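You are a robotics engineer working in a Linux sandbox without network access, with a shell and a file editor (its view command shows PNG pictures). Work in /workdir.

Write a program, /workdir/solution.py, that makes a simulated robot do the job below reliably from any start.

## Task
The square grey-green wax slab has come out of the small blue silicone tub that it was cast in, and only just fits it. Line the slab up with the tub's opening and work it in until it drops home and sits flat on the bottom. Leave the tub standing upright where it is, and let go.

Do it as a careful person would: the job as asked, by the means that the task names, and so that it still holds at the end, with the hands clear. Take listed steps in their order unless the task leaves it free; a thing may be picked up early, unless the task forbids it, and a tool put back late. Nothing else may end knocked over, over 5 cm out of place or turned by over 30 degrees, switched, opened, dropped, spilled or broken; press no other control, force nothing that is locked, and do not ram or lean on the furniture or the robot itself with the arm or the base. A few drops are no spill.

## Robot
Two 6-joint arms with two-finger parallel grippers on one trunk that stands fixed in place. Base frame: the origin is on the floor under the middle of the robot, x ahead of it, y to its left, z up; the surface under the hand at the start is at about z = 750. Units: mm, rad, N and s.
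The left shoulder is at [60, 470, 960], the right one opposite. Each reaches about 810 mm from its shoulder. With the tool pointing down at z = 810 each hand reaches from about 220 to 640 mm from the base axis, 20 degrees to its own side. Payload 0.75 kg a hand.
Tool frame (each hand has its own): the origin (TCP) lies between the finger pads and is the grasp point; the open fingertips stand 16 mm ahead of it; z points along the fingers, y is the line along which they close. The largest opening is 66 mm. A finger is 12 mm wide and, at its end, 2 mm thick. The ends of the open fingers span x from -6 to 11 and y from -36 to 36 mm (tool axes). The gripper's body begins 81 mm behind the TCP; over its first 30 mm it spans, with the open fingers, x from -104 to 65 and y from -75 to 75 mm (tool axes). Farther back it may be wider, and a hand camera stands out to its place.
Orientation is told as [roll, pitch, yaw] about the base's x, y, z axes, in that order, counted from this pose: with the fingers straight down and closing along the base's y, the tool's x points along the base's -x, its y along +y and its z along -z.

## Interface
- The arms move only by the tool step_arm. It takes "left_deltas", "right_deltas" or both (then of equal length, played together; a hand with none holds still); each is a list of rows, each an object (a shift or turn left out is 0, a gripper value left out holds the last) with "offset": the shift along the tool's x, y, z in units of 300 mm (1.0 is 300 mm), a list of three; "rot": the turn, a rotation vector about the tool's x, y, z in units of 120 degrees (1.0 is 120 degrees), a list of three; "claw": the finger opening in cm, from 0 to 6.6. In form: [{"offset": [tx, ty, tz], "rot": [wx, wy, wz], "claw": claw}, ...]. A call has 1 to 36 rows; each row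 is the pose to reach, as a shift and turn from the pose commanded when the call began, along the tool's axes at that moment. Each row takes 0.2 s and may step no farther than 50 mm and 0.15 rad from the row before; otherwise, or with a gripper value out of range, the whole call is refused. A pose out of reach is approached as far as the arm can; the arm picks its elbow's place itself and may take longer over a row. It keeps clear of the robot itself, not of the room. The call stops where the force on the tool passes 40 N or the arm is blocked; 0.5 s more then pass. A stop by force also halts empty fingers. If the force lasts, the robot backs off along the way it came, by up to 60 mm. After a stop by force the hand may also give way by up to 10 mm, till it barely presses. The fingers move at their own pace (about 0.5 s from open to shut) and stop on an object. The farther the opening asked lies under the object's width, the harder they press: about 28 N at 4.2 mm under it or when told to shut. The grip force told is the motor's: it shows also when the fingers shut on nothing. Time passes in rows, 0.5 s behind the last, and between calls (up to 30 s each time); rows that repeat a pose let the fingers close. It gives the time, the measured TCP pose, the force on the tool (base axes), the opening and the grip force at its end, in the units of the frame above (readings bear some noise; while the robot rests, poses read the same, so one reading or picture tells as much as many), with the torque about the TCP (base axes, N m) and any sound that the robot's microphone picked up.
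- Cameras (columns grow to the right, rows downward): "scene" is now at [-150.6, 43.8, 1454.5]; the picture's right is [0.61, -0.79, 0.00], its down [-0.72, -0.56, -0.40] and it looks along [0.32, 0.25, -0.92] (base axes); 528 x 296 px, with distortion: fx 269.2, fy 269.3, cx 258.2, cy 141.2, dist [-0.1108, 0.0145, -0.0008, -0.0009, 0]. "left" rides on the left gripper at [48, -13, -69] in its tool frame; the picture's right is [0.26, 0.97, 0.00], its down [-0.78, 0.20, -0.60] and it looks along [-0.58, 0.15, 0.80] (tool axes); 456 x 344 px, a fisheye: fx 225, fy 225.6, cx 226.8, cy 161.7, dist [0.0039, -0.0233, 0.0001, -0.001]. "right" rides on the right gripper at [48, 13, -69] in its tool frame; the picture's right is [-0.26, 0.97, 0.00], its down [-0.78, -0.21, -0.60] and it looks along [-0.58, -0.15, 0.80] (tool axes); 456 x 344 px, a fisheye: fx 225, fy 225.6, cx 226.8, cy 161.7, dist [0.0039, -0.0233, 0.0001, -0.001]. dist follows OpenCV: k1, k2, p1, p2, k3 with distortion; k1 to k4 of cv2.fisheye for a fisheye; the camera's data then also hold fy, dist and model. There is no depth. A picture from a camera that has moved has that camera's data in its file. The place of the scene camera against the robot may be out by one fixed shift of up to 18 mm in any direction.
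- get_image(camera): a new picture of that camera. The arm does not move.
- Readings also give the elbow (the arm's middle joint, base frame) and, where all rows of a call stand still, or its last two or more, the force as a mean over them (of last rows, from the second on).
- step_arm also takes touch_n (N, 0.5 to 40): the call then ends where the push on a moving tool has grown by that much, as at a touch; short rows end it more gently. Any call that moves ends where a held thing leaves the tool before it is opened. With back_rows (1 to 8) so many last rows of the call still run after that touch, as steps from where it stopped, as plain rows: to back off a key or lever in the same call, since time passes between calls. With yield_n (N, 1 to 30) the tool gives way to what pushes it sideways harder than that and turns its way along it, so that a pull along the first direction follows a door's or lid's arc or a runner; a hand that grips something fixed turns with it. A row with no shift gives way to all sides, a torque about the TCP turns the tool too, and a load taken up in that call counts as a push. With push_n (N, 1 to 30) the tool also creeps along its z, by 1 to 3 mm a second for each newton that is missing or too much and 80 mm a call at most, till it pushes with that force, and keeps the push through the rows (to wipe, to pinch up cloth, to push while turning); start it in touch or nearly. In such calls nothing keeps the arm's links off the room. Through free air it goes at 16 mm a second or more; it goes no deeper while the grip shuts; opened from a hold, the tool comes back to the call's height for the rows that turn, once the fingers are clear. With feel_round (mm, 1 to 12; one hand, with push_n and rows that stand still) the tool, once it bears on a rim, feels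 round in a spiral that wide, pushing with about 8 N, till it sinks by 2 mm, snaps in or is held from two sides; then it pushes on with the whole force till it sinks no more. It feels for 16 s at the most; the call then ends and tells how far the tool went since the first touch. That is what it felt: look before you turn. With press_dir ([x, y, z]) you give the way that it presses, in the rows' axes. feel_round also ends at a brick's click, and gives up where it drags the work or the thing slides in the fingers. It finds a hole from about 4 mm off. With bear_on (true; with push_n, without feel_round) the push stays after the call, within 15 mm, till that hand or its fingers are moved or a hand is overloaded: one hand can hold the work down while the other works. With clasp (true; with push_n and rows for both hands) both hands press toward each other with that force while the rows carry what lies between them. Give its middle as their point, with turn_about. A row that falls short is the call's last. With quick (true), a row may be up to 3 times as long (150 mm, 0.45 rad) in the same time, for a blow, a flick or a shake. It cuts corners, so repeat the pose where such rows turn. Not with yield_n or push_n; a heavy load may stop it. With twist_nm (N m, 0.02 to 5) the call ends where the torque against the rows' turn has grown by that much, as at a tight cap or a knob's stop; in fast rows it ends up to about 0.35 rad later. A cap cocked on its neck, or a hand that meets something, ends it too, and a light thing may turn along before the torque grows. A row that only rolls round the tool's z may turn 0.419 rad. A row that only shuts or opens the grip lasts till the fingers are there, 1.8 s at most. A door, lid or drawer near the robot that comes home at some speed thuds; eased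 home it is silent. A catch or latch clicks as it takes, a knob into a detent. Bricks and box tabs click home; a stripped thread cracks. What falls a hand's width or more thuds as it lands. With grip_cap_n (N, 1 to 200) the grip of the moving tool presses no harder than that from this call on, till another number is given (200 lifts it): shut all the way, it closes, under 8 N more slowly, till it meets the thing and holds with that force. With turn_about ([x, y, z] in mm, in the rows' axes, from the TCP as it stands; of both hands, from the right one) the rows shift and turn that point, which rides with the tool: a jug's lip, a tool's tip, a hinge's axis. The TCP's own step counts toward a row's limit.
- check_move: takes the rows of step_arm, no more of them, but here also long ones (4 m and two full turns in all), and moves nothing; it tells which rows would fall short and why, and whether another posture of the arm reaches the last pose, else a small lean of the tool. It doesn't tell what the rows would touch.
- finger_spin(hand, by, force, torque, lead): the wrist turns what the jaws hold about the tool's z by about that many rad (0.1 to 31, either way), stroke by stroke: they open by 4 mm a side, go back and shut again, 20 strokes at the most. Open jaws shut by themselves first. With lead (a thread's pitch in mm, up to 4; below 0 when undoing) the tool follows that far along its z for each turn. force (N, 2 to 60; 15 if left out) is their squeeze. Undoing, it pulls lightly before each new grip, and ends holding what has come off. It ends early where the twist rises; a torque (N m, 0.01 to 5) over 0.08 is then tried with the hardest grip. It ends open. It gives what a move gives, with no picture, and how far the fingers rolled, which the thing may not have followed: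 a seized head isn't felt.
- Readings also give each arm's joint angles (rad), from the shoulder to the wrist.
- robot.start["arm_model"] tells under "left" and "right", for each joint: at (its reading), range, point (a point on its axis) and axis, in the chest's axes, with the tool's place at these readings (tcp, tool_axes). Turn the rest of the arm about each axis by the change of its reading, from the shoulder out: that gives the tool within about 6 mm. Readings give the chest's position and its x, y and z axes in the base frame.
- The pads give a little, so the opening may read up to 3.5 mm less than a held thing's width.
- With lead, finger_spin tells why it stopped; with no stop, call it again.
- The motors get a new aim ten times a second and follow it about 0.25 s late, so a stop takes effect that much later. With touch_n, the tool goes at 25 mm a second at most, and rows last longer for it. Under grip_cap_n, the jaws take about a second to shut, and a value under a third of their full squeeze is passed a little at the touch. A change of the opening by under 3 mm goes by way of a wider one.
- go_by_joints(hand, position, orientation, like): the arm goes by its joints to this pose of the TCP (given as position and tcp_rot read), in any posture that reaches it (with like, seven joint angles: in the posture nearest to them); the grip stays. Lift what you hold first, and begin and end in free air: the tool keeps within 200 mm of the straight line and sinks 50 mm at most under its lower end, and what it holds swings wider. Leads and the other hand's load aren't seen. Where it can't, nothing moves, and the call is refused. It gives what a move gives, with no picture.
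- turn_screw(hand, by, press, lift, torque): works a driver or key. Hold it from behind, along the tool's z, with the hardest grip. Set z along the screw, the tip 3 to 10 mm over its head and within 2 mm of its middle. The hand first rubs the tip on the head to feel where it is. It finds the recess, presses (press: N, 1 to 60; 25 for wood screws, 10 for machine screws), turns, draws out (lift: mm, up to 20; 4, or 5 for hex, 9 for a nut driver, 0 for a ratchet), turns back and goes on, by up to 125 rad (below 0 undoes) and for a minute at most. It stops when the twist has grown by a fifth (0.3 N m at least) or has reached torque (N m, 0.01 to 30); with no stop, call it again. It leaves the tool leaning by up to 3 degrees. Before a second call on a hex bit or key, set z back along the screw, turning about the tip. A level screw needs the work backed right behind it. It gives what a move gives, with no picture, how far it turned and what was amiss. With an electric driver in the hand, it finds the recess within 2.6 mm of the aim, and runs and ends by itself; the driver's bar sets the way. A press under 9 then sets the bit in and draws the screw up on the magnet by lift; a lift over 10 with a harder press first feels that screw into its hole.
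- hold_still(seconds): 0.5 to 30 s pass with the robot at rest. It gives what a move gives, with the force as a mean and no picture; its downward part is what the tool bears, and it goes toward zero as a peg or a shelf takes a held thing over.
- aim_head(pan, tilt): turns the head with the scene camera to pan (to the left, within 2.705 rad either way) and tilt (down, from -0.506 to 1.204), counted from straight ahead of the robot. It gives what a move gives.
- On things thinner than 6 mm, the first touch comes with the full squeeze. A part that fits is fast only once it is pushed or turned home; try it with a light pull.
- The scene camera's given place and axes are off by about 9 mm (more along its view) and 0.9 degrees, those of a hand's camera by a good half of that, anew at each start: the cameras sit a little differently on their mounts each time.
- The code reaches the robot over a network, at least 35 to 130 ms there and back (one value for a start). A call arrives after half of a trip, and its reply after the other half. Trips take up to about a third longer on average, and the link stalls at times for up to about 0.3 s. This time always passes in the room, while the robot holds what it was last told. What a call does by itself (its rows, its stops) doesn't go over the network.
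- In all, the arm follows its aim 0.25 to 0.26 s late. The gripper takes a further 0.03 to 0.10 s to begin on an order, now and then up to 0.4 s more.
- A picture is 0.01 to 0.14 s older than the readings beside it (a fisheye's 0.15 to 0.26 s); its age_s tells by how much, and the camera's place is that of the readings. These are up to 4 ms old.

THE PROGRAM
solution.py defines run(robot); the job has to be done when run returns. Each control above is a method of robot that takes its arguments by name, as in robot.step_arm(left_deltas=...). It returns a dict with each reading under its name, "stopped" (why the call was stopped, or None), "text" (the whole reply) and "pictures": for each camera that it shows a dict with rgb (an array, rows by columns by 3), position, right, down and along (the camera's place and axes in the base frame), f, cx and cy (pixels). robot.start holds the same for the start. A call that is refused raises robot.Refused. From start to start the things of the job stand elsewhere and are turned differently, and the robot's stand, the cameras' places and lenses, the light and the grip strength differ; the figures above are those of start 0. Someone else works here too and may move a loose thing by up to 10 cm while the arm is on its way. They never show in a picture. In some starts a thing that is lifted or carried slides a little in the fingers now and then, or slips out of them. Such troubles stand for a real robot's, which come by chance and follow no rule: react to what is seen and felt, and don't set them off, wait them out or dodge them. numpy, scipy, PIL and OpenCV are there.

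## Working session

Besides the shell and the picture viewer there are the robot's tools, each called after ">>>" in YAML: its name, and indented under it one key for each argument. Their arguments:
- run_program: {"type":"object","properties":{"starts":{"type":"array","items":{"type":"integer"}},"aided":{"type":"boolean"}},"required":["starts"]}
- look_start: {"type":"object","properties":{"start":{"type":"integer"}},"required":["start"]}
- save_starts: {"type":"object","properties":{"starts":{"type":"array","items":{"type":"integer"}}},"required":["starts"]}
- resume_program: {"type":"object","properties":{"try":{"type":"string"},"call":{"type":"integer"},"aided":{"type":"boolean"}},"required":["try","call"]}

Start 0 reads:
clock: 0.0
left_position: [352.9, 384.3, 982.0]
left_tcp_rot: [0.003, 0.01, -0.002]
left_ft_force: [-0.2, 0.4, 0.1]
left_ft_torque: [-0.06, -0.04, 0.0]
left_finger_gap: 66.1
left_gripper_force: 0.1
left_joint angles: [0.286, -0.131, 0.0, 1.984, -0.002, 1.3, 0.283]
left_elbow: [76.4, 462.2, 1265.3]
right_position: [289.2, -1.4, 937.9]
right_tcp_rot: [-0.014, 0.007, 0.002]
right_ft_force: [-0.6, 0.1, -0.4]
right_ft_torque: [0.03, -0.04, 0.0]
right_finger_gap: 66.1
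right_gripper_force: 0.1
right_joint angles: [1.115, 0.637, 0.0, 1.028, 0.0, 1.492, 1.114]
right_elbow: [160.2, -266.7, 1165.5]
chest position: [0.1, 0.0, 959.9]
chest axes: [[1.0, 0.0, 0.0], [0.0, 1.0, 0.0], [0.0, 0.0, 1.0]]
head pan, tilt: [0.66, 1.157]
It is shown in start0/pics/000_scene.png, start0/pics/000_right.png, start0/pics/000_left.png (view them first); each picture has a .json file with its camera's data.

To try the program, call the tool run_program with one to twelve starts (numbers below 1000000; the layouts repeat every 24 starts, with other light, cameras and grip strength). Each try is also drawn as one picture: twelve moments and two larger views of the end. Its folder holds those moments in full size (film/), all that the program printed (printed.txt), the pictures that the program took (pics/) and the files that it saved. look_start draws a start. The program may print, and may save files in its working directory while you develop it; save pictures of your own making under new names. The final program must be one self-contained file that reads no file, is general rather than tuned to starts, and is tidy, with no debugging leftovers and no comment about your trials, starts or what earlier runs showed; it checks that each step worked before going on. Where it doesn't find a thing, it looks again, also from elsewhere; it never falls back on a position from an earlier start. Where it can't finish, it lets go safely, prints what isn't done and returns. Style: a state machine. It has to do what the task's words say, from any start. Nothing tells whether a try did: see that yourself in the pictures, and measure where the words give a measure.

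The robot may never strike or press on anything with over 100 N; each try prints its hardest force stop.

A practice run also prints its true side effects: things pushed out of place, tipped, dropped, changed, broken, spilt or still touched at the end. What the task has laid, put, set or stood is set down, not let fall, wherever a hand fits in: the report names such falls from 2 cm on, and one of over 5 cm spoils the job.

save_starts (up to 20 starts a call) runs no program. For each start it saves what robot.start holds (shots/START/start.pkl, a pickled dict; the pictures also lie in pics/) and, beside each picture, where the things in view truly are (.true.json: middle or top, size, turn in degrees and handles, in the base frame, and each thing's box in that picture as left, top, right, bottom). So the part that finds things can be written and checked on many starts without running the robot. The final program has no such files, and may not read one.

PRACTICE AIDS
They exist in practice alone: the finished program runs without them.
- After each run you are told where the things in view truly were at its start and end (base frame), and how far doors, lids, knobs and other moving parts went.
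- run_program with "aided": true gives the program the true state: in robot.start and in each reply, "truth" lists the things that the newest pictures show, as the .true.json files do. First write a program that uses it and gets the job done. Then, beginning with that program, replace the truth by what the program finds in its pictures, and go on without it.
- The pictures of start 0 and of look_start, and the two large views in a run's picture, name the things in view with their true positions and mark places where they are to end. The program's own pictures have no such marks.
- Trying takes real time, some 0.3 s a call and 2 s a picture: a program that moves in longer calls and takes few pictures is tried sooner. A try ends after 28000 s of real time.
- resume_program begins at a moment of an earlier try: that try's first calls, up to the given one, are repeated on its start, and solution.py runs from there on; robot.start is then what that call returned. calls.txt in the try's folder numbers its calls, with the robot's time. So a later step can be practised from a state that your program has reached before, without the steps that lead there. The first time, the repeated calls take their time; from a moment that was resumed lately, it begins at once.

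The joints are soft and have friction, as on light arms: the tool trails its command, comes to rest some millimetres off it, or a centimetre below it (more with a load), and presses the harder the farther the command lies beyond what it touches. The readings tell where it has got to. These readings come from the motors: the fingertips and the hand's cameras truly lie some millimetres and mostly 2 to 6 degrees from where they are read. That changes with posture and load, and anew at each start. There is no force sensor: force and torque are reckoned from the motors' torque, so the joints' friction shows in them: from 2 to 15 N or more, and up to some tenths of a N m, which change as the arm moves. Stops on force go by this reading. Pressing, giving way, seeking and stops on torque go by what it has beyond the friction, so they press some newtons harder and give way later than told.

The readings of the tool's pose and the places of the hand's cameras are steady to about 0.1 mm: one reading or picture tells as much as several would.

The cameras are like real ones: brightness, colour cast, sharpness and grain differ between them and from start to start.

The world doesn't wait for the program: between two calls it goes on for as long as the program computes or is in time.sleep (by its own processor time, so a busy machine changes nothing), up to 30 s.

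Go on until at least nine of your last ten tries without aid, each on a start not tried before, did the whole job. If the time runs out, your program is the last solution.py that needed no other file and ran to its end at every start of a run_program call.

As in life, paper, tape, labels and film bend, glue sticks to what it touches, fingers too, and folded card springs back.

```bash
cd /workdir; ls -laR . | head -50; cat start0/pics/*.json; nproc; python3 -c "import cv2,scipy,numpy;print(cv2.__version__,scipy.__version__,numpy.__version__)"
```

```text
.:
total 16
drwxr-xr-x  4 agent agent 4096 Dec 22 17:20 .
drwxr-xr-x 22 root  root  4096 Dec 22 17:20 ..
drwxr-xr-x  2 agent agent 4096 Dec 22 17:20 pics
drwxr-xr-x  3 agent agent 4096 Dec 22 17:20 start0

./pics:
total 8
drwxr-xr-x 2 agent agent 4096 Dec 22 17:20 .
drwxr-xr-x 4 agent agent 4096 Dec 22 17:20 ..

./start0:
total 12
drwxr-xr-x 3 agent agent 4096 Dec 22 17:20 .
drwxr-xr-x 4 agent agent 4096 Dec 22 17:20 ..
drwxr-xr-x 2 agent agent 4096 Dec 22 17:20 pics

./start0/pics:
total 672
drwxr-xr-x 2 agent agent   4096 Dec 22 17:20 .
drwxr-xr-x 3 agent agent   4096 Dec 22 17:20 ..
-rw-r--r-- 1 agent agent    272 Jan  1  1970 000_left.json
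-rw-r--r-- 1 agent agent 219918 Jan  1  1970 000_left.png
-rw-r--r-- 1 agent agent    271 Jan  1  1970 000_right.json
-rw-r--r-- 1 agent agent 213555 Jan  1  1970 000_right.png
-rw-r--r-- 1 agent agent    275 Jan  1  1970 000_scene.json
-rw-r--r-- 1 agent agent 227193 Jan  1  1970 000_scene.png
{"position": [306.4, 371.4, 1051.4], "right": [-0.2543, 0.9671, 0.0086], "down": [0.7831, 0.2008, 0.5886], "along": [0.5674, 0.1564, -0.8084], "f": 225.0, "cx": 226.8, "cy": 161.7, "fy": 225.6, "dist": [0.0039, -0.0233, 0.0001, -0.001], "model": "fisheye", "age_s": 0.235}{"position": [242.2, 12.8, 1009.2], "right": [0.2542, 0.967, -0.0143], "down": [0.7808, -0.1965, 0.593], "along": [0.5707, -0.1618, -0.8051], "f": 225.0, "cx": 226.8, "cy": 161.7, "fy": 225.6, "dist": [0.0039, -0.0233, 0.0001, -0.001], "model": "fisheye", "age_s": 0.207}{"position": [-150.6, 43.8, 1454.5], "right": [0.6135, -0.7897, 0.0], "down": [-0.7232, -0.5618, -0.4017], "along": [0.3173, 0.2465, -0.9158], "f": 269.2, "cx": 258.2, "cy": 141.2, "fy": 269.3, "dist": [-0.1108, 0.0145, -0.0008, -0.0009, 0], "model": "radial", "age_s": 0.03}2
4.12.0 1.16.1 2.3.5
```

View /workdir/start0/pics/000_scene.png

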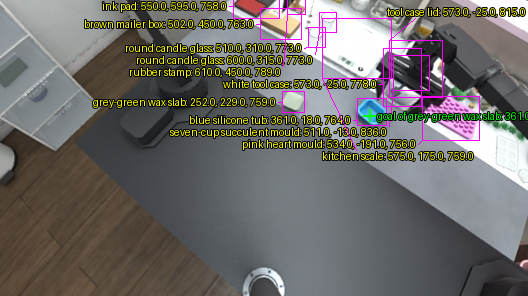

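View /workdir/start0/pics/000_right.png

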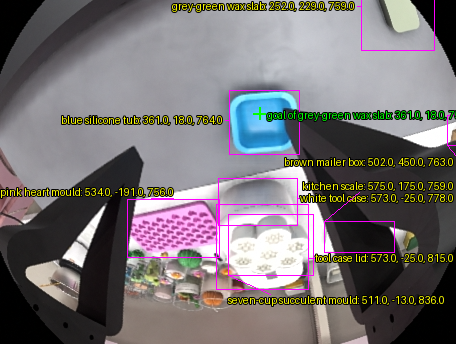

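View /workdir/start0/pics/000_left.png

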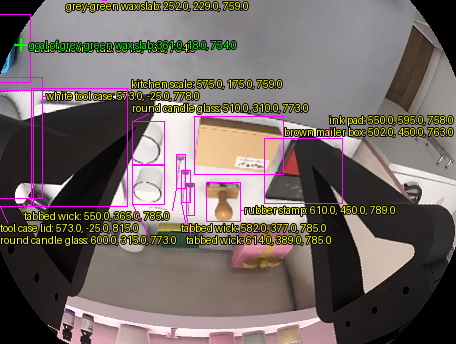

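>>> save_starts:
  starts: [0,1,2,3,4,5,6,7,8,9,10,11]

```text
shots/0: start.pkl, pics/000_scene.true.json, pics/000_right.true.json, pics/000_left.true.json
shots/1: start.pkl, pics/000_scene.true.json, pics/000_right.true.json, pics/000_left.true.json
shots/2: start.pkl, pics/000_scene.true.json, pics/000_right.true.json, pics/000_left.true.json
shots/3: start.pkl, pics/000_scene.true.json, pics/000_right.true.json, pics/000_left.true.json
shots/4: start.pkl, pics/000_scene.true.json, pics/000_right.true.json, pics/000_left.true.json
shots/5: start.pkl, pics/000_scene.true.json, pics/000_right.true.json, pics/000_left.true.json
shots/6: start.pkl, pics/000_scene.true.json, pics/000_right.true.json, pics/000_left.true.json
shots/7: start.pkl, pics/000_scene.true.json, pics/000_right.true.json, pics/000_left.true.json
shots/8: start.pkl, pics/000_scene.true.json, pics/000_right.true.json, pics/000_left.true.json
shots/9: start.pkl, pics/000_scene.true.json, pics/000_right.true.json, pics/000_left.true.json
shots/10: start.pkl, pics/000_scene.true.json, pics/000_right.true.json, pics/000_left.true.json
shots/11: start.pkl, pics/000_scene.true.json, pics/000_right.true.json, pics/000_left.true.json
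```

```bash
cd /workdir; ls -R shots/0; cat shots/0/pics/000_scene.true.json; python3 -c "
import pickle,pprint
d=pickle.load(open('shots/0/start.pkl','rb'))
for k,v in d.items():
    if k=='pictures':
        for c,p in v.items(): print(c,{a:(b if a!='rgb' else b.shape) for a,b in p.items()})
    else: print(k,repr(v))
"
```

```text
shots/0:
pics
start.pkl

shots/0/pics:
000_left.json
000_left.png
000_left.true.json
000_right.json
000_right.png
000_right.true.json
000_scene.json
000_scene.png
000_scene.true.json
{"time_s": 0.0, "things": [{"name": "grey-green wax slab", "centre": [252.0, 229.0, 759.0], "size": [56.0, 56.0, 19.0], "yaw": 100.0, "tilt": 0, "foot_top_z": [750.0, 769.0], "box": [282, 91, 304, 112]}, {"name": "blue tub", "top": [361.0, 18.0, 754.0], "size": [48.0, 48.0], "yaw": 80.0}, {"name": "blue silicone tub", "centre": [361.0, 18.0, 764.0], "size": [66.0, 66.0, 28.0], "yaw": 80.0, "tilt": 0, "foot_top_z": [750.0, 778.0], "box": [357, 98, 386, 125]}, {"name": "seven-cup succulent mould", "centre": [511.0, -13.0, 836.0], "size": [116.0, 106.0, 24.0], "yaw": -80.0, "tilt": 0, "foot_top_z": [824.0, 848.0], "box": [393, 55, 429, 90]}, {"name": "brown mailer box", "centre": [502.0, 450.0, 763.0], "size": [125.0, 76.0, 26.0], "yaw": -88.0, "tilt": 0, "foot_top_z": [750.0, 776.0], "box": [260, 8, 301, 39]}, {"name": "round candle glass", "centre": [510.0, 310.0, 773.0], "size": [52.0, 52.0, 45.0], "yaw": -90.0, "tilt": 0, "foot_top_z": [750.0, 795.0], "box": [308, 27, 325, 47]}, {"name": "tabbed wick", "centre": [550.0, 365.0, 785.0], "size": [15.0, 15.0, 70.0], "yaw": -90.0, "tilt": 0, "foot_top_z": [750.0, 820.0]}, {"name": "tabbed wick", "centre": [582.0, 377.0, 785.0], "size": [15.0, 15.0, 70.0], "yaw": -90.0, "tilt": 0, "foot_top_z": [750.0, 820.0]}, {"name":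 "tool case lid", "centre": [573.0, -25.0, 815.0], "handles": [[573.0, -83.0, 814.0]], "moves": "turns", "axis": [-1.0, 0.0, 0.0], "pivot": [573.0, 33.0, 807.0], "now": -0.0, "shut_open": [0.0, 100.0], "box": [389, 40, 442, 97]}, {"name": "tabbed wick", "centre": [614.0, 389.0, 785.0], "size": [15.0, 15.0, 70.0], "yaw": -90.0, "tilt": 0, "foot_top_z": [750.0, 820.0]}, {"name": "white tool case", "centre": [573.0, -25.0, 778.0], "size": [112.0, 215.0, 56.0], "yaw": -90.0, "tilt": 0, "foot_top_z": [750.0, 806.0], "box": [383, 48, 421, 106]}, {"name": "round candle glass", "centre": [600.0, 315.0, 773.0], "size": [52.0, 52.0, 45.0], "yaw": -90.0, "tilt": 0, "foot_top_z": [750.0, 795.0], "box": [319, 12, 336, 32]}, {"name": "rubber stamp", "centre": [610.0, 450.0, 789.0], "size": [62.0, 32.0, 78.0], "yaw": -85.0, "tilt": 0, "foot_top_z": [750.0, 828.0], "handles": [[610.0, 450.0, 811.0]], "box": [287, -8, 305, 14]}, {"name": "ink pad", "centre": [550.0, 595.0, 758.0], "size": [110.0, 144.0, 16.0], "yaw": -90.0, "tilt": 0, "foot_top_z": [750.0, 766.0], "box": [233, -12, 279, 18]}, {"name": "pink heart mould", "centre": [534.0, -191.0, 756.0], "size": [189.0, 110.0, 12.0], "yaw": -87.0, "tilt": 0, "foot_top_z": [750.0, 761.0], "box": [422, 96, 479, 140]}, {"name": "kitchen scale", "centre": [575.0, 175.0, 759.0], "size": [170.0, 220.0, 18.0], "yaw": -90.0, "tilt": 0, "foot_top_z": [750.0, 768.0], "box": [322, 18, 391, 78]}]}stopped None
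text 'clock: 0.0\nleft_position: [352.9, 384.3, 982.0]\nleft_tcp_rot: [0.003, 0.01, -0.002]\nleft_ft_force: [-0.2, 0.4, 0.1]\nleft_ft_torque: [-0.06, -0.04, 0.0]\nleft_finger_gap: 66.1\nleft_gripper_force: 0.1\nleft_joint angles: [0.286, -0.131, 0.0, 1.984, -0.002, 1.3, 0.283]\nleft_elbow: [76.4, 462.2, 1265.3]\nright_position: [289.2, -1.4, 937.9]\nright_tcp_rot: [-0.014, 0.007, 0.002]\nright_ft_force: [-0.6, 0.1, -0.4]\nright_ft_torque: [0.03, -0.04, 0.0]\nright_finger_gap: 66.1\nright_gripper_force: 0.1\nright_joint angles: [1.115, 0.637, 0.0, 1.028, 0.0, 1.492, 1.114]\nright_elbow: [160.2, -266.7, 1165.5]\nchest position: [0.1, 0.0, 959.9]\nchest axes: [[1.0, 0.0, 0.0], [0.0, 1.0, 0.0], [0.0, 0.0, 1.0]]\nhead pan, tilt: [0.66, 1.157]'
clock 0.0
left_position [352.9, 384.3, 982.0]
left_tcp_rot [0.003, 0.01, -0.002]
left_ft_force [-0.2, 0.4, 0.1]
left_ft_torque [-0.06, -0.04, 0.0]
left_finger_gap 66.1
left_gripper_force 0.1
left_joint angles [0.286, -0.131, 0.0, 1.984, -0.002, 1.3, 0.283]
left_elbow [76.4, 462.2, 1265.3]
right_position [289.2, -1.4, 937.9]
right_tcp_rot [-0.014, 0.007, 0.002]
right_ft_force [-0.6, 0.1, -0.4]
right_ft_torque [0.03, -0.04, 0.0]
right_finger_gap 66.1
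right_gripper_force 0.1
right_joint angles [1.115, 0.637, 0.0, 1.028, 0.0, 1.492, 1.114]
right_elbow [160.2, -266.7, 1165.5]
chest position [0.1, 0.0, 959.9]
chest axes [[1.0, 0.0, 0.0], [0.0, 1.0, 0.0], [0.0, 0.0, 1.0]]
head pan, tilt [0.66, 1.157]
scene {'position': array([-150.6,   43.8, 1454.5]), 'right': array([ 0.6135, -0.7897,  0.    ]), 'down': array([-0.7232, -0.5618, -0.4017]), 'along': array([ 0.3173,  0.2465, -0.9158]), 'f': 269.2, 'cx': 258.2, 'cy': 141.2, 'fy': 269.3, 'dist': array([-0.1108,  0.0145, -0.0008, -0.0009,  0.    ]), 'model': 'radial', 'age_s': 0.03, 'rgb': (296, 528, 3)}
right {'position': array([ 242.2,   12.8, 1009.2]), 'right': array([ 0.2542,  0.967 , -0.0143]), 'down': array([ 0.7808, -0.1965,  0.593 ]), 'along': array([ 0.5707, -0.1618, -0.8051]), 'f': 225.0, 'cx': 226.8, 'cy': 161.7, 'fy': 225.6, 'dist': array([ 0.0039, -0.0233,  0.0001, -0.001 ]), 'model': 'fisheye', 'age_s': 0.207, 'rgb': (344, 456, 3)}
left {'position': array([ 306.4,  371.4, 1051.4]), 'right': array([-0.2543,  0.9671,  0.0086]), 'down': array([0.7831, 0.2008, 0.5886]), 'along': array([ 0.5674,  0.1564, -0.8084]), 'f': 225.0, 'cx': 226.8, 'cy': 161.7, 'fy': 225.6, 'dist': array([ 0.0039, -0.0233,  0.0001, -0.001 ]), 'model': 'fisheye', 'age_s': 0.235, 'rgb': (344, 456, 3)}
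arm_model {'left': {'at': [0.28588, -0.1316, 0.0, 1.98514, -0.00087, 1.30044, 0.28362], 'range': [[-3.05433, 3.05433], [-1.81514, 1.22173], [0.0, 0.0], [0.03491, 3.10669], [-3.05433, 3.05433], [-1.8326, 2.19911], [-3.05433, 3.05433]], 'point': [[60.0, 470.0, -48.0], [60.0, 470.0, 0.0], [60.0, 470.0, 0.0], [78.9, 464.5, 305.2], [263.1, 410.3, 249.4], [355.3, 383.2, 221.6], [354.1, 383.6, 116.8]], 'axis': [[0.0, 0.0, -1.0], [0.2821, 0.9594, 0.0], [0.0, 0.0, 0.0], [0.2821, 0.9594, 0.0], [-0.9213, 0.2709, 0.2789], [0.2823, 0.9593, 0.0009], [0.0115, -0.0043, 0.9999]], 'slides': [False, False, False, False, False, False, False], 'tcp': [353.0, 384.1, 21.8], 'tool_axes': [[-0.9999, 0.0018, 0.0107], [0.0018, 1.0, 0.0043], [-0.0107, 0.0043, -0.9999]]}, 'right': {'at': [1.11596, 0.63635, 0.0, 1.02835, 0.00017, 1.49278, 1.11369], 'range': [[-3.05433, 3.05433], [-1.81514, 1.22173], [0.0, 0.0], [0.03491, 3.10669], [-3.05433, 3.05433], [-1.8326, 2.19911], [-3.05433, 3.05433]], 'point': [[60.0, -470.0, -48.1], [60.0, -470.0, 0.0], [60.0, -470.0, 0.0], [159.4, -266.8, 205.9], [246.8, -87.9, 187.2], [290.6, 1.5, 177.8], [289.8, 0.0, 73.1]], 'axis': [[0.0, 0.0, 1.0], [-0.8983, 0.4393, 0.0], [0.0, 0.0, 0.0], [-0.8983, 0.4393, 0.0], [0.4374, 0.8944, -0.0937], [-0.8983, 0.4393, 0.0001], [-0.0071, -0.0142, -0.9999]], 'slides': [False, False, False, False, False, False, False], 'tcp': [289.2, -1.3, -21.9], 'tool_axes': [[-1.0, -0.0014, 0.0063], [-0.0015, 0.9999, -0.0142], [-0.0063, -0.0142, -0.9999]]}}
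```

>>> save_starts:
  starts: [12,13,14,15,16,17,18,19,20,21,22,23]

```text
shots/12: start.pkl, pics/000_scene.true.json, pics/000_right.true.json, pics/000_left.true.json
shots/13: start.pkl, pics/000_scene.true.json, pics/000_right.true.json, pics/000_left.true.json
shots/14: start.pkl, pics/000_scene.true.json, pics/000_right.true.json, pics/000_left.true.json
shots/15: start.pkl, pics/000_scene.true.json, pics/000_right.true.json, pics/000_left.true.json
shots/16: start.pkl, pics/000_scene.true.json, pics/000_right.true.json, pics/000_left.true.json
shots/17: start.pkl, pics/000_scene.true.json, pics/000_right.true.json, pics/000_left.true.json
shots/18: start.pkl, pics/000_scene.true.json, pics/000_right.true.json, pics/000_left.true.json
shots/19: start.pkl, pics/000_scene.true.json, pics/000_right.true.json, pics/000_left.true.json
shots/20: start.pkl, pics/000_scene.true.json, pics/000_right.true.json, pics/000_left.true.json
shots/21: start.pkl, pics/000_scene.true.json, pics/000_right.true.json, pics/000_left.true.json
shots/22: start.pkl, pics/000_scene.true.json, pics/000_right.true.json, pics/000_left.true.json
shots/23: start.pkl, pics/000_scene.true.json, pics/000_right.true.json, pics/000_left.true.json
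```

```bash
cd /workdir; cat > tab.py <<'E'
import pickle,json,numpy as np,cv2
ims=[];rs=[];ls=[]
for s in range(24):
    d=pickle.load(open(f'shots/{s}/start.pkl','rb'))
    T={}
    for c in ['scene','left','right']:
        for t in json.load(open(f'shots/{s}/pics/000_{c}.true.json'))['things']:
            T.setdefault(t['name'],t)
    a=T.get('grey-green wax slab');b=T.get('blue silicone tub');c=T.get('blue tub')
    print(s,a and (a['centre'],a['size'],a['yaw']),b and (b['centre'],b['size'],b['yaw']),c and (c['top'],c['size']),d['left_position'],d['right_position'],d['head pan, tilt'],d['pictures']['scene']['position'])
    ims.append(d['pictures']['scene']['rgb']);rs.append(d['pictures']['right']['rgb']);ls.append(d['pictures']['left']['rgb'])
def mont(l,n): return np.vstack([np.hstack(l[i:i+n]) for i in range(0,len(l),n)])[:,:,::-1]
cv2.imwrite('m_scene0.png',mont(ims[:12],3));cv2.imwrite('m_scene1.png',mont(ims[12:],3))
cv2.imwrite('m_r.png',mont(rs[:12],4))
E
python3 tab.py
```

```text
0 ([252.0, 229.0, 759.0], [56.0, 56.0, 19.0], 100.0) ([361.0, 18.0, 764.0], [66.0, 66.0, 28.0], 80.0) ([361.0, 18.0, 754.0], [48.0, 48.0]) [352.9, 384.3, 982.0] [289.2, -1.4, 937.9] [0.66, 1.157] [-150.6   43.8 1454.5]
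1 ([350.0, 35.0, 759.0], [56.0, 56.0, 19.0], -100.0) ([367.0, -132.0, 764.0], [66.0, 66.0, 28.0], -110.0) ([367.0, -132.0, 754.0], [48.0, 48.0]) [347.2, 69.8, 1003.6] [354.8, -221.5, 1013.6] [0.106, 1.182] [-138.5    7.3 1452.8]
2 ([410.0, 197.0, 759.0], [56.0, 56.0, 19.0], 46.0) ([293.0, 54.0, 764.0], [66.0, 66.0, 28.0], -131.0) ([293.0, 54.0, 754.0], [48.0, 48.0]) [469.7, 368.5, 1020.4] [289.3, -9.7, 1000.6] [0.068, 0.951] [-116.7    6.1 1471.1]
3 ([402.0, 140.0, 759.0], [56.0, 56.0, 19.0], -179.0) ([308.0, -104.0, 764.0], [66.0, 66.0, 28.0], 93.0) ([308.0, -104.0, 754.0], [48.0, 48.0]) [330.1, 129.1, 1015.1] [399.6, -122.4, 961.0] [0.524, 0.937] [-127.6   45.9 1472.5]
4 ([291.0, 120.0, 759.0], [56.0, 56.0, 19.0], -51.0) ([235.0, 10.0, 764.0], [66.0, 66.0, 28.0], -34.0) ([235.0, 10.0, 754.0], [48.0, 48.0]) [413.0, 298.3, 1027.9] [342.0, -90.9, 1006.6] [0.607, 1.187] [-150.8   39.1 1452.4]
5 ([369.0, 252.0, 759.0], [56.0, 56.0, 19.0], -112.0) ([238.0, 39.0, 764.0], [66.0, 66.0, 28.0], -154.0) ([238.0, 39.0, 754.0], [48.0, 48.0]) [359.3, 459.5, 1070.1] [353.7, -12.1, 960.8] [-0.239, 1.201] [-141.8  -15.8 1451.5]
6 ([404.0, 60.0, 759.0], [56.0, 56.0, 19.0], 115.0) ([348.0, -68.0, 764.0], [66.0, 66.0, 28.0], 104.0) ([348.0, -68.0, 754.0], [48.0, 48.0]) [273.5, 96.6, 1063.2] [381.2, -171.4, 984.9] [0.56, 1.148] [-145.8   38.5 1455. ]
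7 ([372.0, 51.0, 759.0], [56.0, 56.0, 19.0], 32.0) ([338.0, -160.0, 764.0], [66.0, 66.0, 28.0], -164.0) ([338.0, -160.0, 754.0], [48.0, 48.0]) [343.2, 87.0, 1002.1] [363.9, -206.0, 1048.5] [-0.342, 0.815] [-111.8  -33.8 1484.2]
8 ([258.0, 163.0, 759.0], [56.0, 56.0, 19.0], -165.0) ([369.0, -87.0, 764.0], [66.0, 66.0, 28.0], 142.0) ([369.0, -87.0, 754.0], [48.0, 48.0]) [360.1, 213.2, 1048.6] [270.1, -105.3, 1060.0] [-0.255, 0.913] [-116.4  -23.5 1474.7]
9 ([432.0, 164.0, 759.0], [56.0, 56.0, 19.0], -114.0) ([309.0, -63.0, 764.0], [66.0, 66.0, 28.0], -91.0) ([309.0, -63.0, 754.0], [48.0, 48.0]) [377.9, 179.3, 963.3] [403.1, -108.6, 962.5] [0.26, 1.087] [-131.3   20.1 1459.7]
10 ([302.0, 26.0, 759.0], [56.0, 56.0, 19.0], 154.0) ([444.0, -192.0, 764.0], [66.0, 66.0, 28.0], -1.0) ([444.0, -192.0, 754.0], [48.0, 48.0]) [341.4, 92.9, 1021.8] [444.8, -357.0, 1035.2] [-0.408, 0.951] [-124.   -35.9 1471.1]
11 ([355.0, 54.0, 759.0], [56.0, 56.0, 19.0], 6.0) ([427.0, -118.0, 764.0], [66.0, 66.0, 28.0], -11.0) ([427.0, -118.0, 754.0], [48.0, 48.0]) [383.5, 165.7, 982.8] [352.2, -226.7, 1043.4] [-0.438, 1.148] [-141.5  -30.7 1455. ]
12 ([241.0, 39.0, 759.0], [56.0, 56.0, 19.0], 158.0) ([255.0, -82.0, 764.0], [66.0, 66.0, 28.0], -47.0) ([255.0, -82.0, 754.0], [48.0, 48.0]) [329.4, 129.2, 985.8] [349.3, -230.3, 1070.5] [-0.454, 1.201] [-146.7  -29.4 1451.5]
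13 ([337.0, 2.0, 759.0], [56.0, 56.0, 19.0], -100.0) ([427.0, -49.0, 764.0], [66.0, 66.0, 28.0], -119.0) ([427.0, -49.0, 754.0], [48.0, 48.0]) [384.6, 163.3, 985.5] [365.0, -203.4, 975.2] [-0.616, 1.045] [-139.8  -47.4 1463. ]
14 ([377.0, -30.0, 759.0], [56.0, 56.0, 19.0], 135.0) ([336.0, -127.0, 764.0], [66.0, 66.0, 28.0], -64.0) ([336.0, -127.0, 754.0], [48.0, 48.0]) [350.1, 55.0, 1016.9] [392.4, -337.5, 1015.7] [0.045, 0.956] [-117.1    4.2 1470.7]
15 ([364.0, 174.0, 759.0], [56.0, 56.0, 19.0], -171.0) ([358.0, 55.0, 764.0], [66.0, 66.0, 28.0], 3.0) ([358.0, 55.0, 754.0], [48.0, 48.0]) [422.9, 383.8, 988.2] [347.5, -67.7, 1007.5] [0.461, 0.942] [-125.3   40.6 1472. ]
16 ([384.0, 86.0, 759.0], [56.0, 56.0, 19.0], 110.0) ([285.0, 22.0, 764.0], [66.0, 66.0, 28.0], 43.0) ([285.0, 22.0, 754.0], [48.0, 48.0]) [385.6, 257.0, 991.7] [279.6, -75.6, 1039.0] [-0.379, 0.819] [-113.3  -37.3 1484. ]
17 ([504.0, 94.0, 759.0], [56.0, 56.0, 19.0], -103.0) ([487.0, -166.0, 764.0], [66.0, 66.0, 28.0], 79.0) ([487.0, -166.0, 754.0], [48.0, 48.0]) [388.1, 154.1, 959.1] [327.5, -134.9, 1048.7] [-0.401, 0.81] [-113.7  -39.7 1484.9]
18 ([356.0, 36.0, 759.0], [56.0, 56.0, 19.0], 61.0) ([415.0, -75.0, 764.0], [66.0, 66.0, 28.0], -85.0) ([415.0, -75.0, 754.0], [48.0, 48.0]) [328.4, 132.5, 1004.9] [380.8, -172.2, 970.5] [0.089, 1.176] [-137.7    6.2 1453.1]
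19 ([350.0, 143.0, 759.0], [56.0, 56.0, 19.0], 97.0) ([417.0, -81.0, 764.0], [66.0, 66.0, 28.0], -120.0) ([417.0, -81.0, 754.0], [48.0, 48.0]) [327.5, 136.2, 1062.1] [339.6, -99.6, 1011.7] [0.475, 1.138] [-141.6   33.6 1455.9]
20 ([435.0, 191.0, 759.0], [56.0, 56.0, 19.0], -86.0) ([388.0, -158.0, 764.0], [66.0, 66.0, 28.0], 23.0) ([388.0, -158.0, 754.0], [48.0, 48.0]) [391.4, 145.9, 960.8] [339.3, -100.5, 986.5] [-0.086, 1.143] [-134.5   -6.2 1455.4]
21 ([454.0, 184.0, 759.0], [56.0, 56.0, 19.0], -53.0) ([414.0, 33.0, 764.0], [66.0, 66.0, 28.0], -126.0) ([414.0, 33.0, 754.0], [48.0, 48.0]) [438.4, 309.4, 998.5] [349.3, -55.6, 997.2] [0.157, 0.923] [-115.3   14.5 1473.8]
22 ([373.0, 133.0, 759.0], [56.0, 56.0, 19.0], 17.0) ([419.0, -136.0, 764.0], [66.0, 66.0, 28.0], 21.0) ([419.0, -136.0, 754.0], [48.0, 48.0]) [277.0, 87.1, 1060.0] [375.7, -183.6, 975.2] [0.188, 0.993] [-121.7   16.3 1467.5]
23 ([468.0, 199.0, 759.0], [56.0, 56.0, 19.0], 137.0) ([414.0, -139.0, 764.0], [66.0, 66.0, 28.0], -163.0) ([414.0, -139.0, 754.0], [48.0, 48.0]) [382.3, 168.1, 982.7] [395.2, -136.1, 958.7] [-0.314, 0.967] [-122.1  -27.6 1469.8]
```

View /workdir/m_scene0.png

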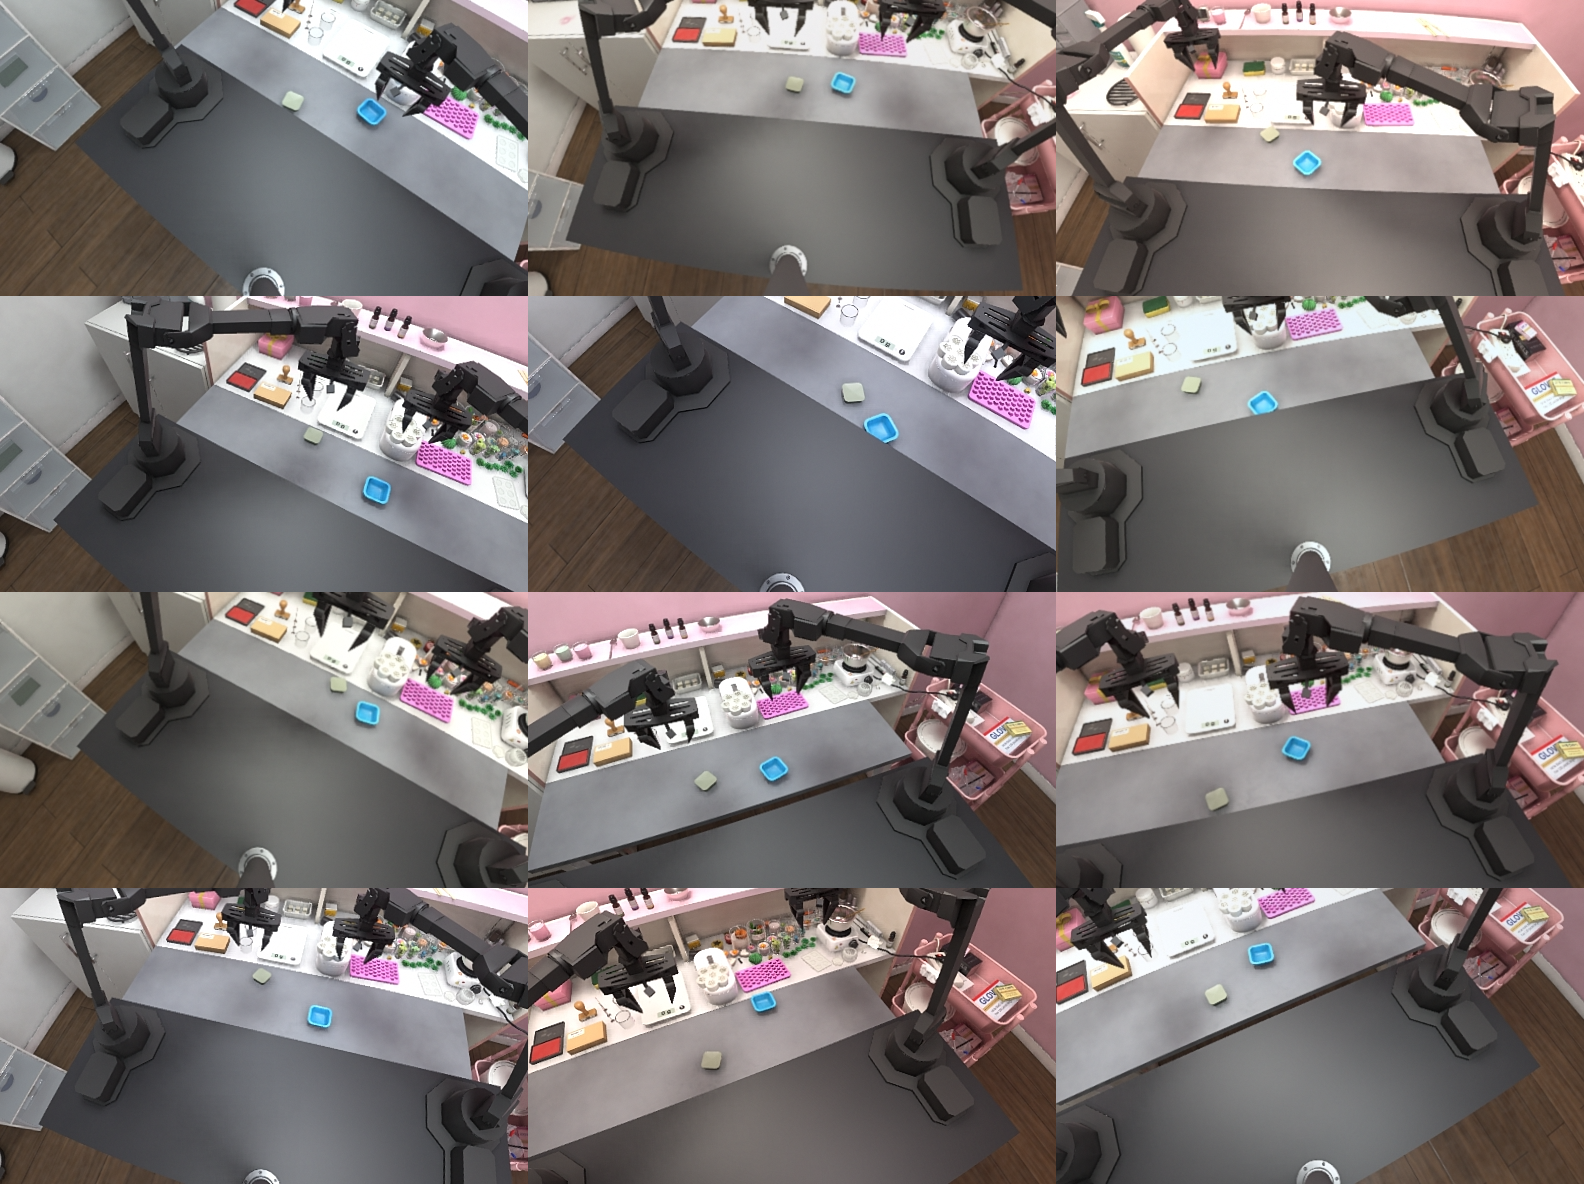

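View /workdir/m_scene1.png

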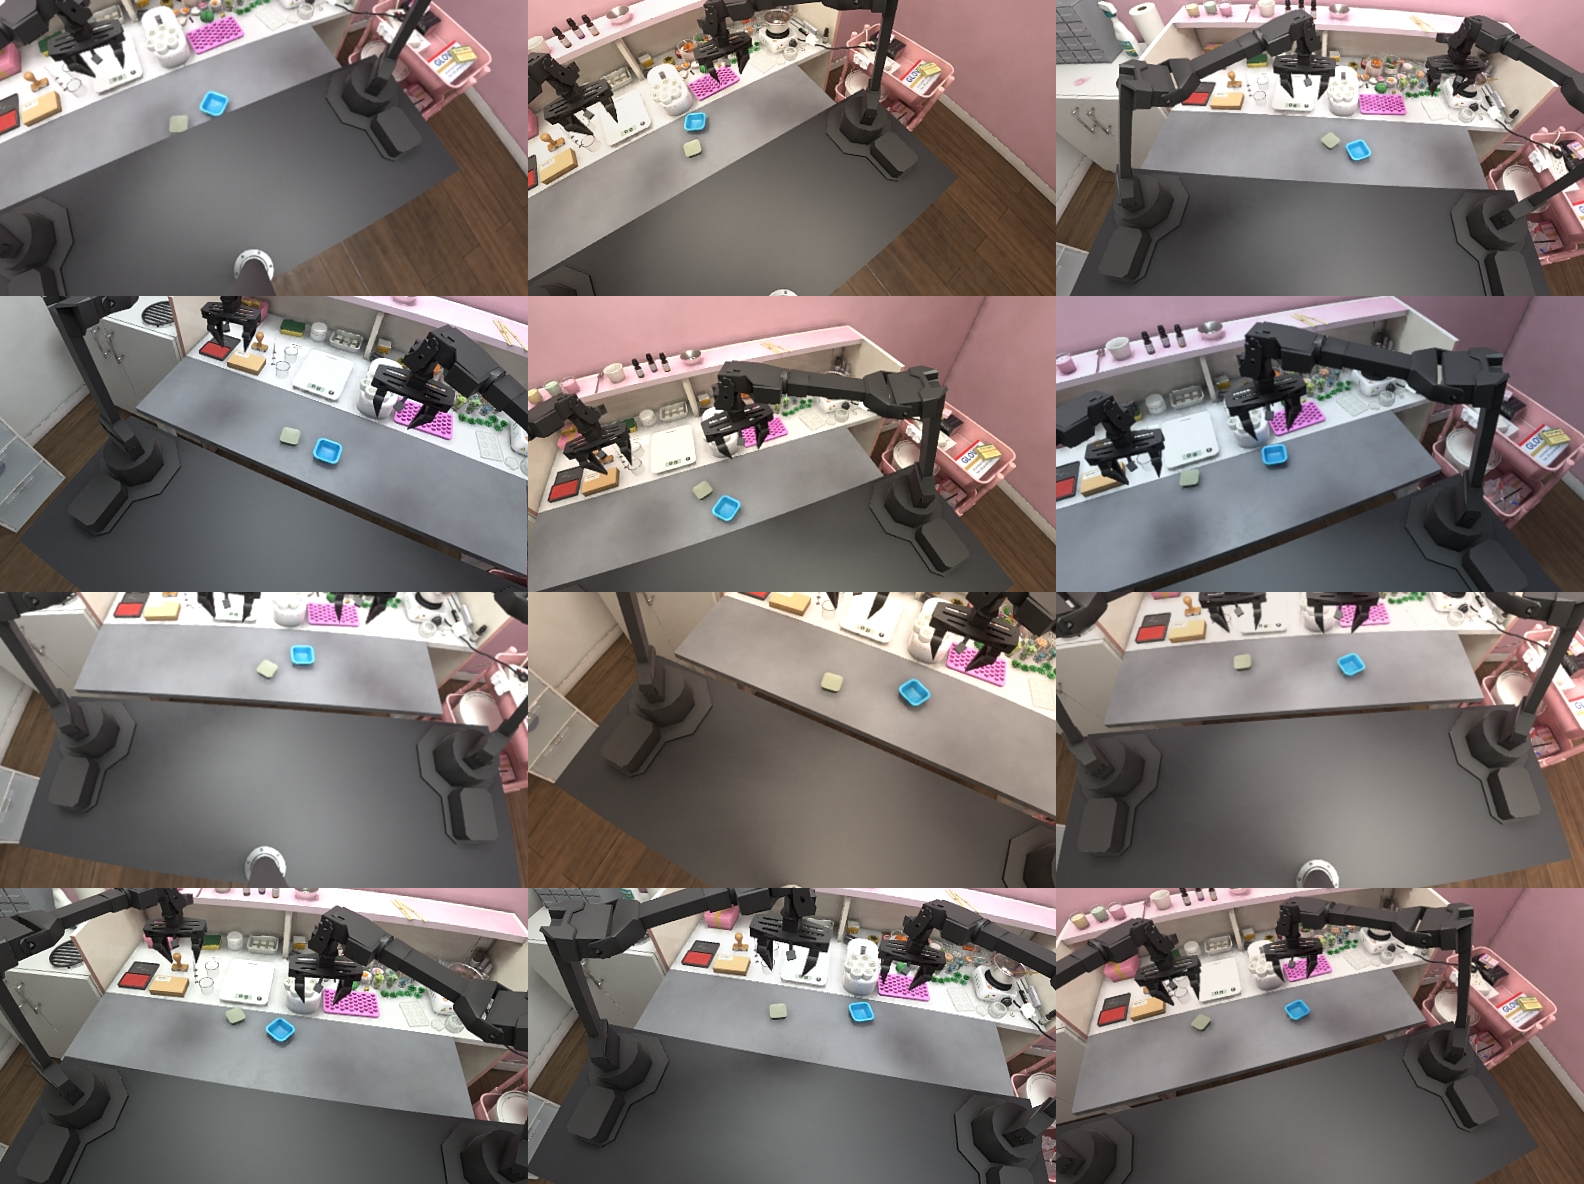

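View /workdir/m_r.png

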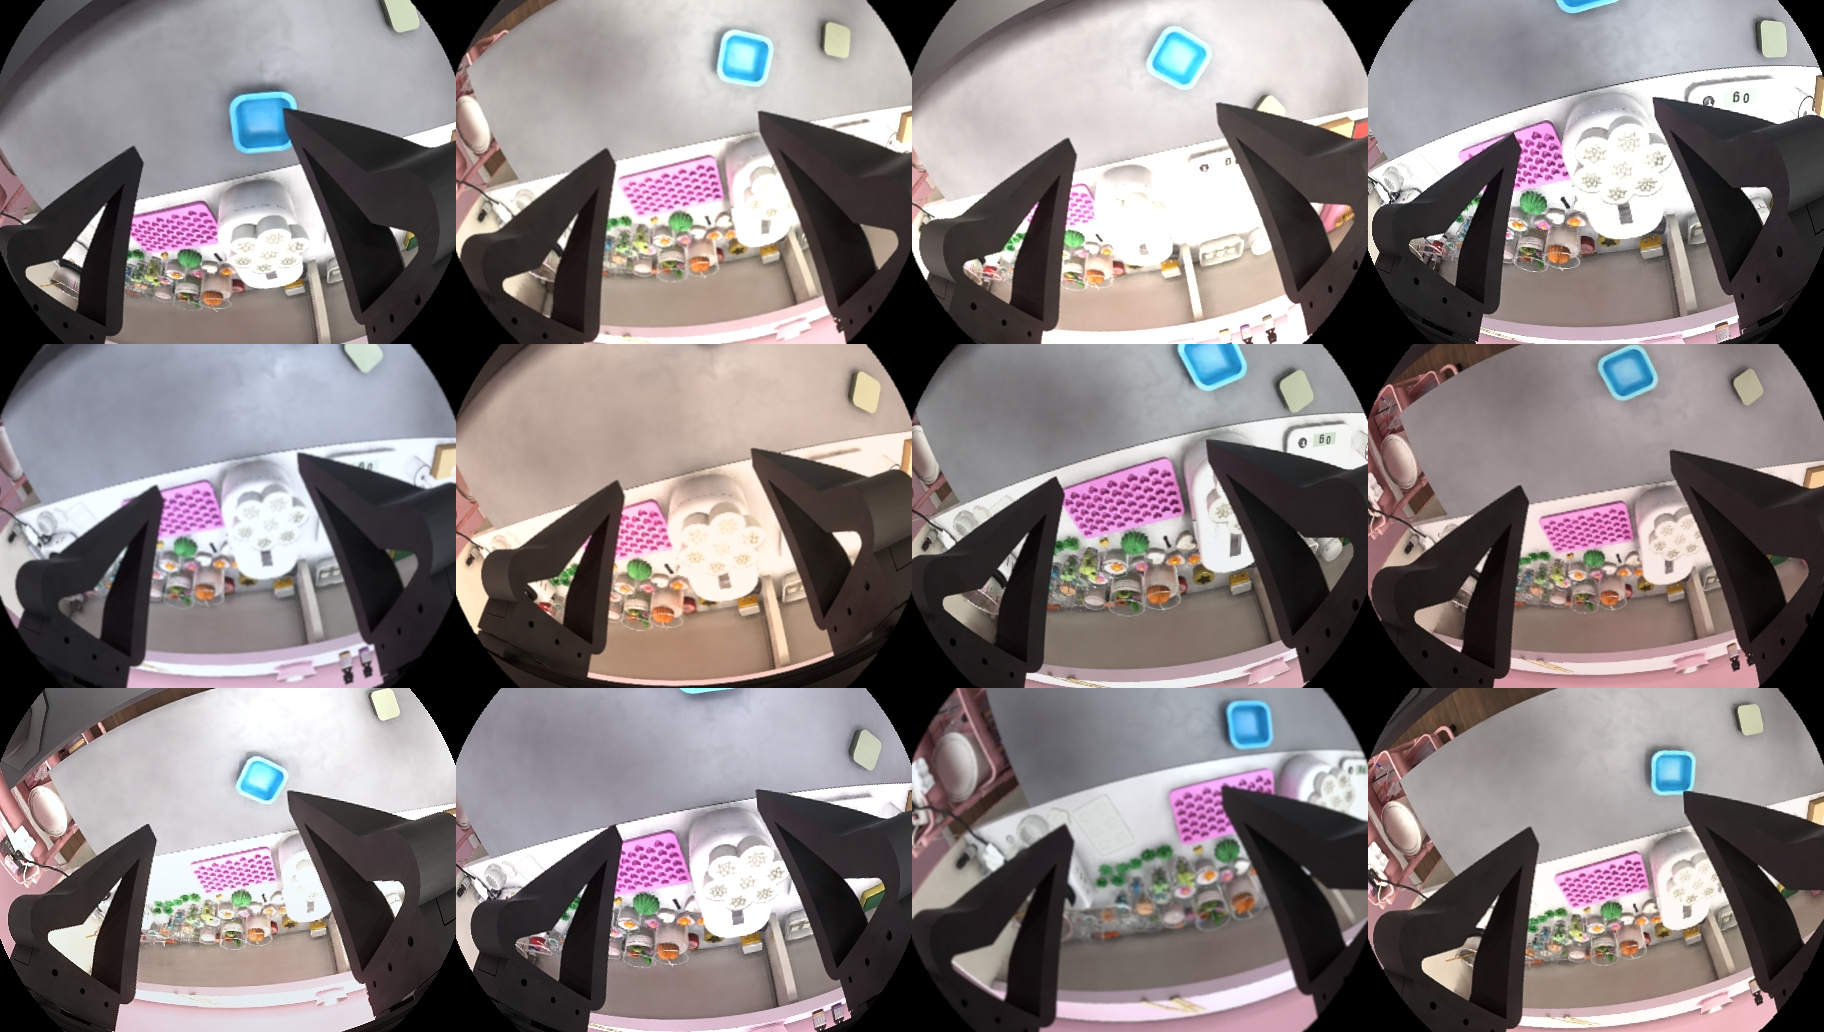

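```bash
cd /workdir; cat > z.py <<'E'
import pickle,json,numpy as np,cv2
out=[]
for s in range(24):
    d=pickle.load(open(f'shots/{s}/start.pkl','rb'))
    for c in ['left','right']:
        for t in json.load(open(f'shots/{s}/pics/000_{c}.true.json'))['things']:
            if t['name'] in('grey-green wax slab','blue silicone tub') and 'box' in t:
                b=t['box'];cx=(b[0]+b[2])//2;cy=(b[1]+b[3])//2
                if 45<cx<410 and 45<cy<200:
                    out.append((b[2]-b[0],t['name'],cv2.resize(d['pictures'][c]['rgb'][cy-45:cy+45,cx-45:cx+45],None,fx=3.3,fy=3.3,interpolation=cv2.INTER_CUBIC)))
out.sort(key=lambda x:-x[0])
a=[o[2] for o in out if 'slab' in o[1]][:12]+[o[2] for o in out if 'tub' in o[1]][:12]
print(len(a))
a=a[:len(a)//6*6]
cv2.imwrite('z.png',np.vstack([np.hstack(a[i:i+6]) for i in range(0,len(a),6)])[:,:,::-1])
for s in range(6):
    d=pickle.load(open(f'shots/{s}/start.pkl','rb'))
    from scipy.spatial.transform import Rotation as R
    for h in['left','right']:
        p=d['pictures'][h];Rt=R.from_euler('xyz',d[h+'_tcp_rot']).as_matrix()@np.diag([-1,1,-1.])
        print(s,h,np.round(Rt.T@(p['position']-d[h+'_position']),1),np.round(Rt.T@p['along'],3),np.round(Rt.T@p['right'],3),p['f'],p['cx'],p['cy'],p['dist'])
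E
python3 z.py
```

```text
24
0 left [ 47.2 -12.8 -69. ] [-0.575  0.155  0.803] [ 0.256  0.967 -0.003] 225.0 226.8 161.7 [ 0.0039 -0.0233  0.0001 -0.001 ]
0 right [ 47.5  13.3 -71.2] [-0.576 -0.152  0.803] [-0.256  0.967 -0.001] 225.0 226.8 161.7 [ 0.0039 -0.0233  0.0001 -0.001 ]
1 left [ 48.2 -13.3 -68.9] [-0.576  0.155  0.803] [ 0.257  0.966 -0.002] 225.0 226.8 161.7 [ 0.0039 -0.0233  0.0001 -0.001 ]
1 right [ 47.8  11.9 -70.8] [-0.577 -0.152  0.803] [-0.255  0.967 -0.001] 225.0 226.8 161.7 [ 0.0039 -0.0233  0.0001 -0.001 ]
2 left [ 47.1 -12.7 -68.8] [-0.576  0.151  0.803] [0.256 0.967 0.002] 225.0 226.8 161.7 [ 0.0039 -0.0233  0.0001 -0.001 ]
2 right [ 47.4  12.7 -70.7] [-0.576 -0.155  0.803] [-0.257  0.966  0.001] 225.0 226.8 161.7 [ 0.0039 -0.0233  0.0001 -0.001 ]
3 left [ 47.1 -12.8 -69.1] [-0.576  0.154  0.803] [ 0.257  0.966 -0.001] 225.0 226.8 161.7 [ 0.0039 -0.0233  0.0001 -0.001 ]
3 right [ 47.5  13.  -71. ] [-0.577 -0.152  0.803] [-0.255  0.967 -0.   ] 225.0 226.8 161.7 [ 0.0039 -0.0233  0.0001 -0.001 ]
4 left [ 47.2 -13.  -68.6] [-0.577  0.154  0.802] [ 0.258  0.966 -0.   ] 225.0 226.8 161.7 [ 0.0039 -0.0233  0.0001 -0.001 ]
4 right [ 47.   12.8 -71.1] [-0.576 -0.152  0.803] [-0.255  0.967 -0.   ] 225.0 226.8 161.7 [ 0.0039 -0.0233  0.0001 -0.001 ]
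5 left [ 47.5 -12.5 -68.9] [-0.577  0.155  0.802] [ 0.258  0.966 -0.001] 225.0 226.8 161.7 [ 0.0039 -0.0233  0.0001 -0.001 ]
5 right [ 47.5  12.7 -70.8] [-0.577 -0.151  0.803] [-0.255  0.967 -0.001] 225.0 226.8 161.7 [ 0.0039 -0.0233  0.0001 -0.001 ]
```

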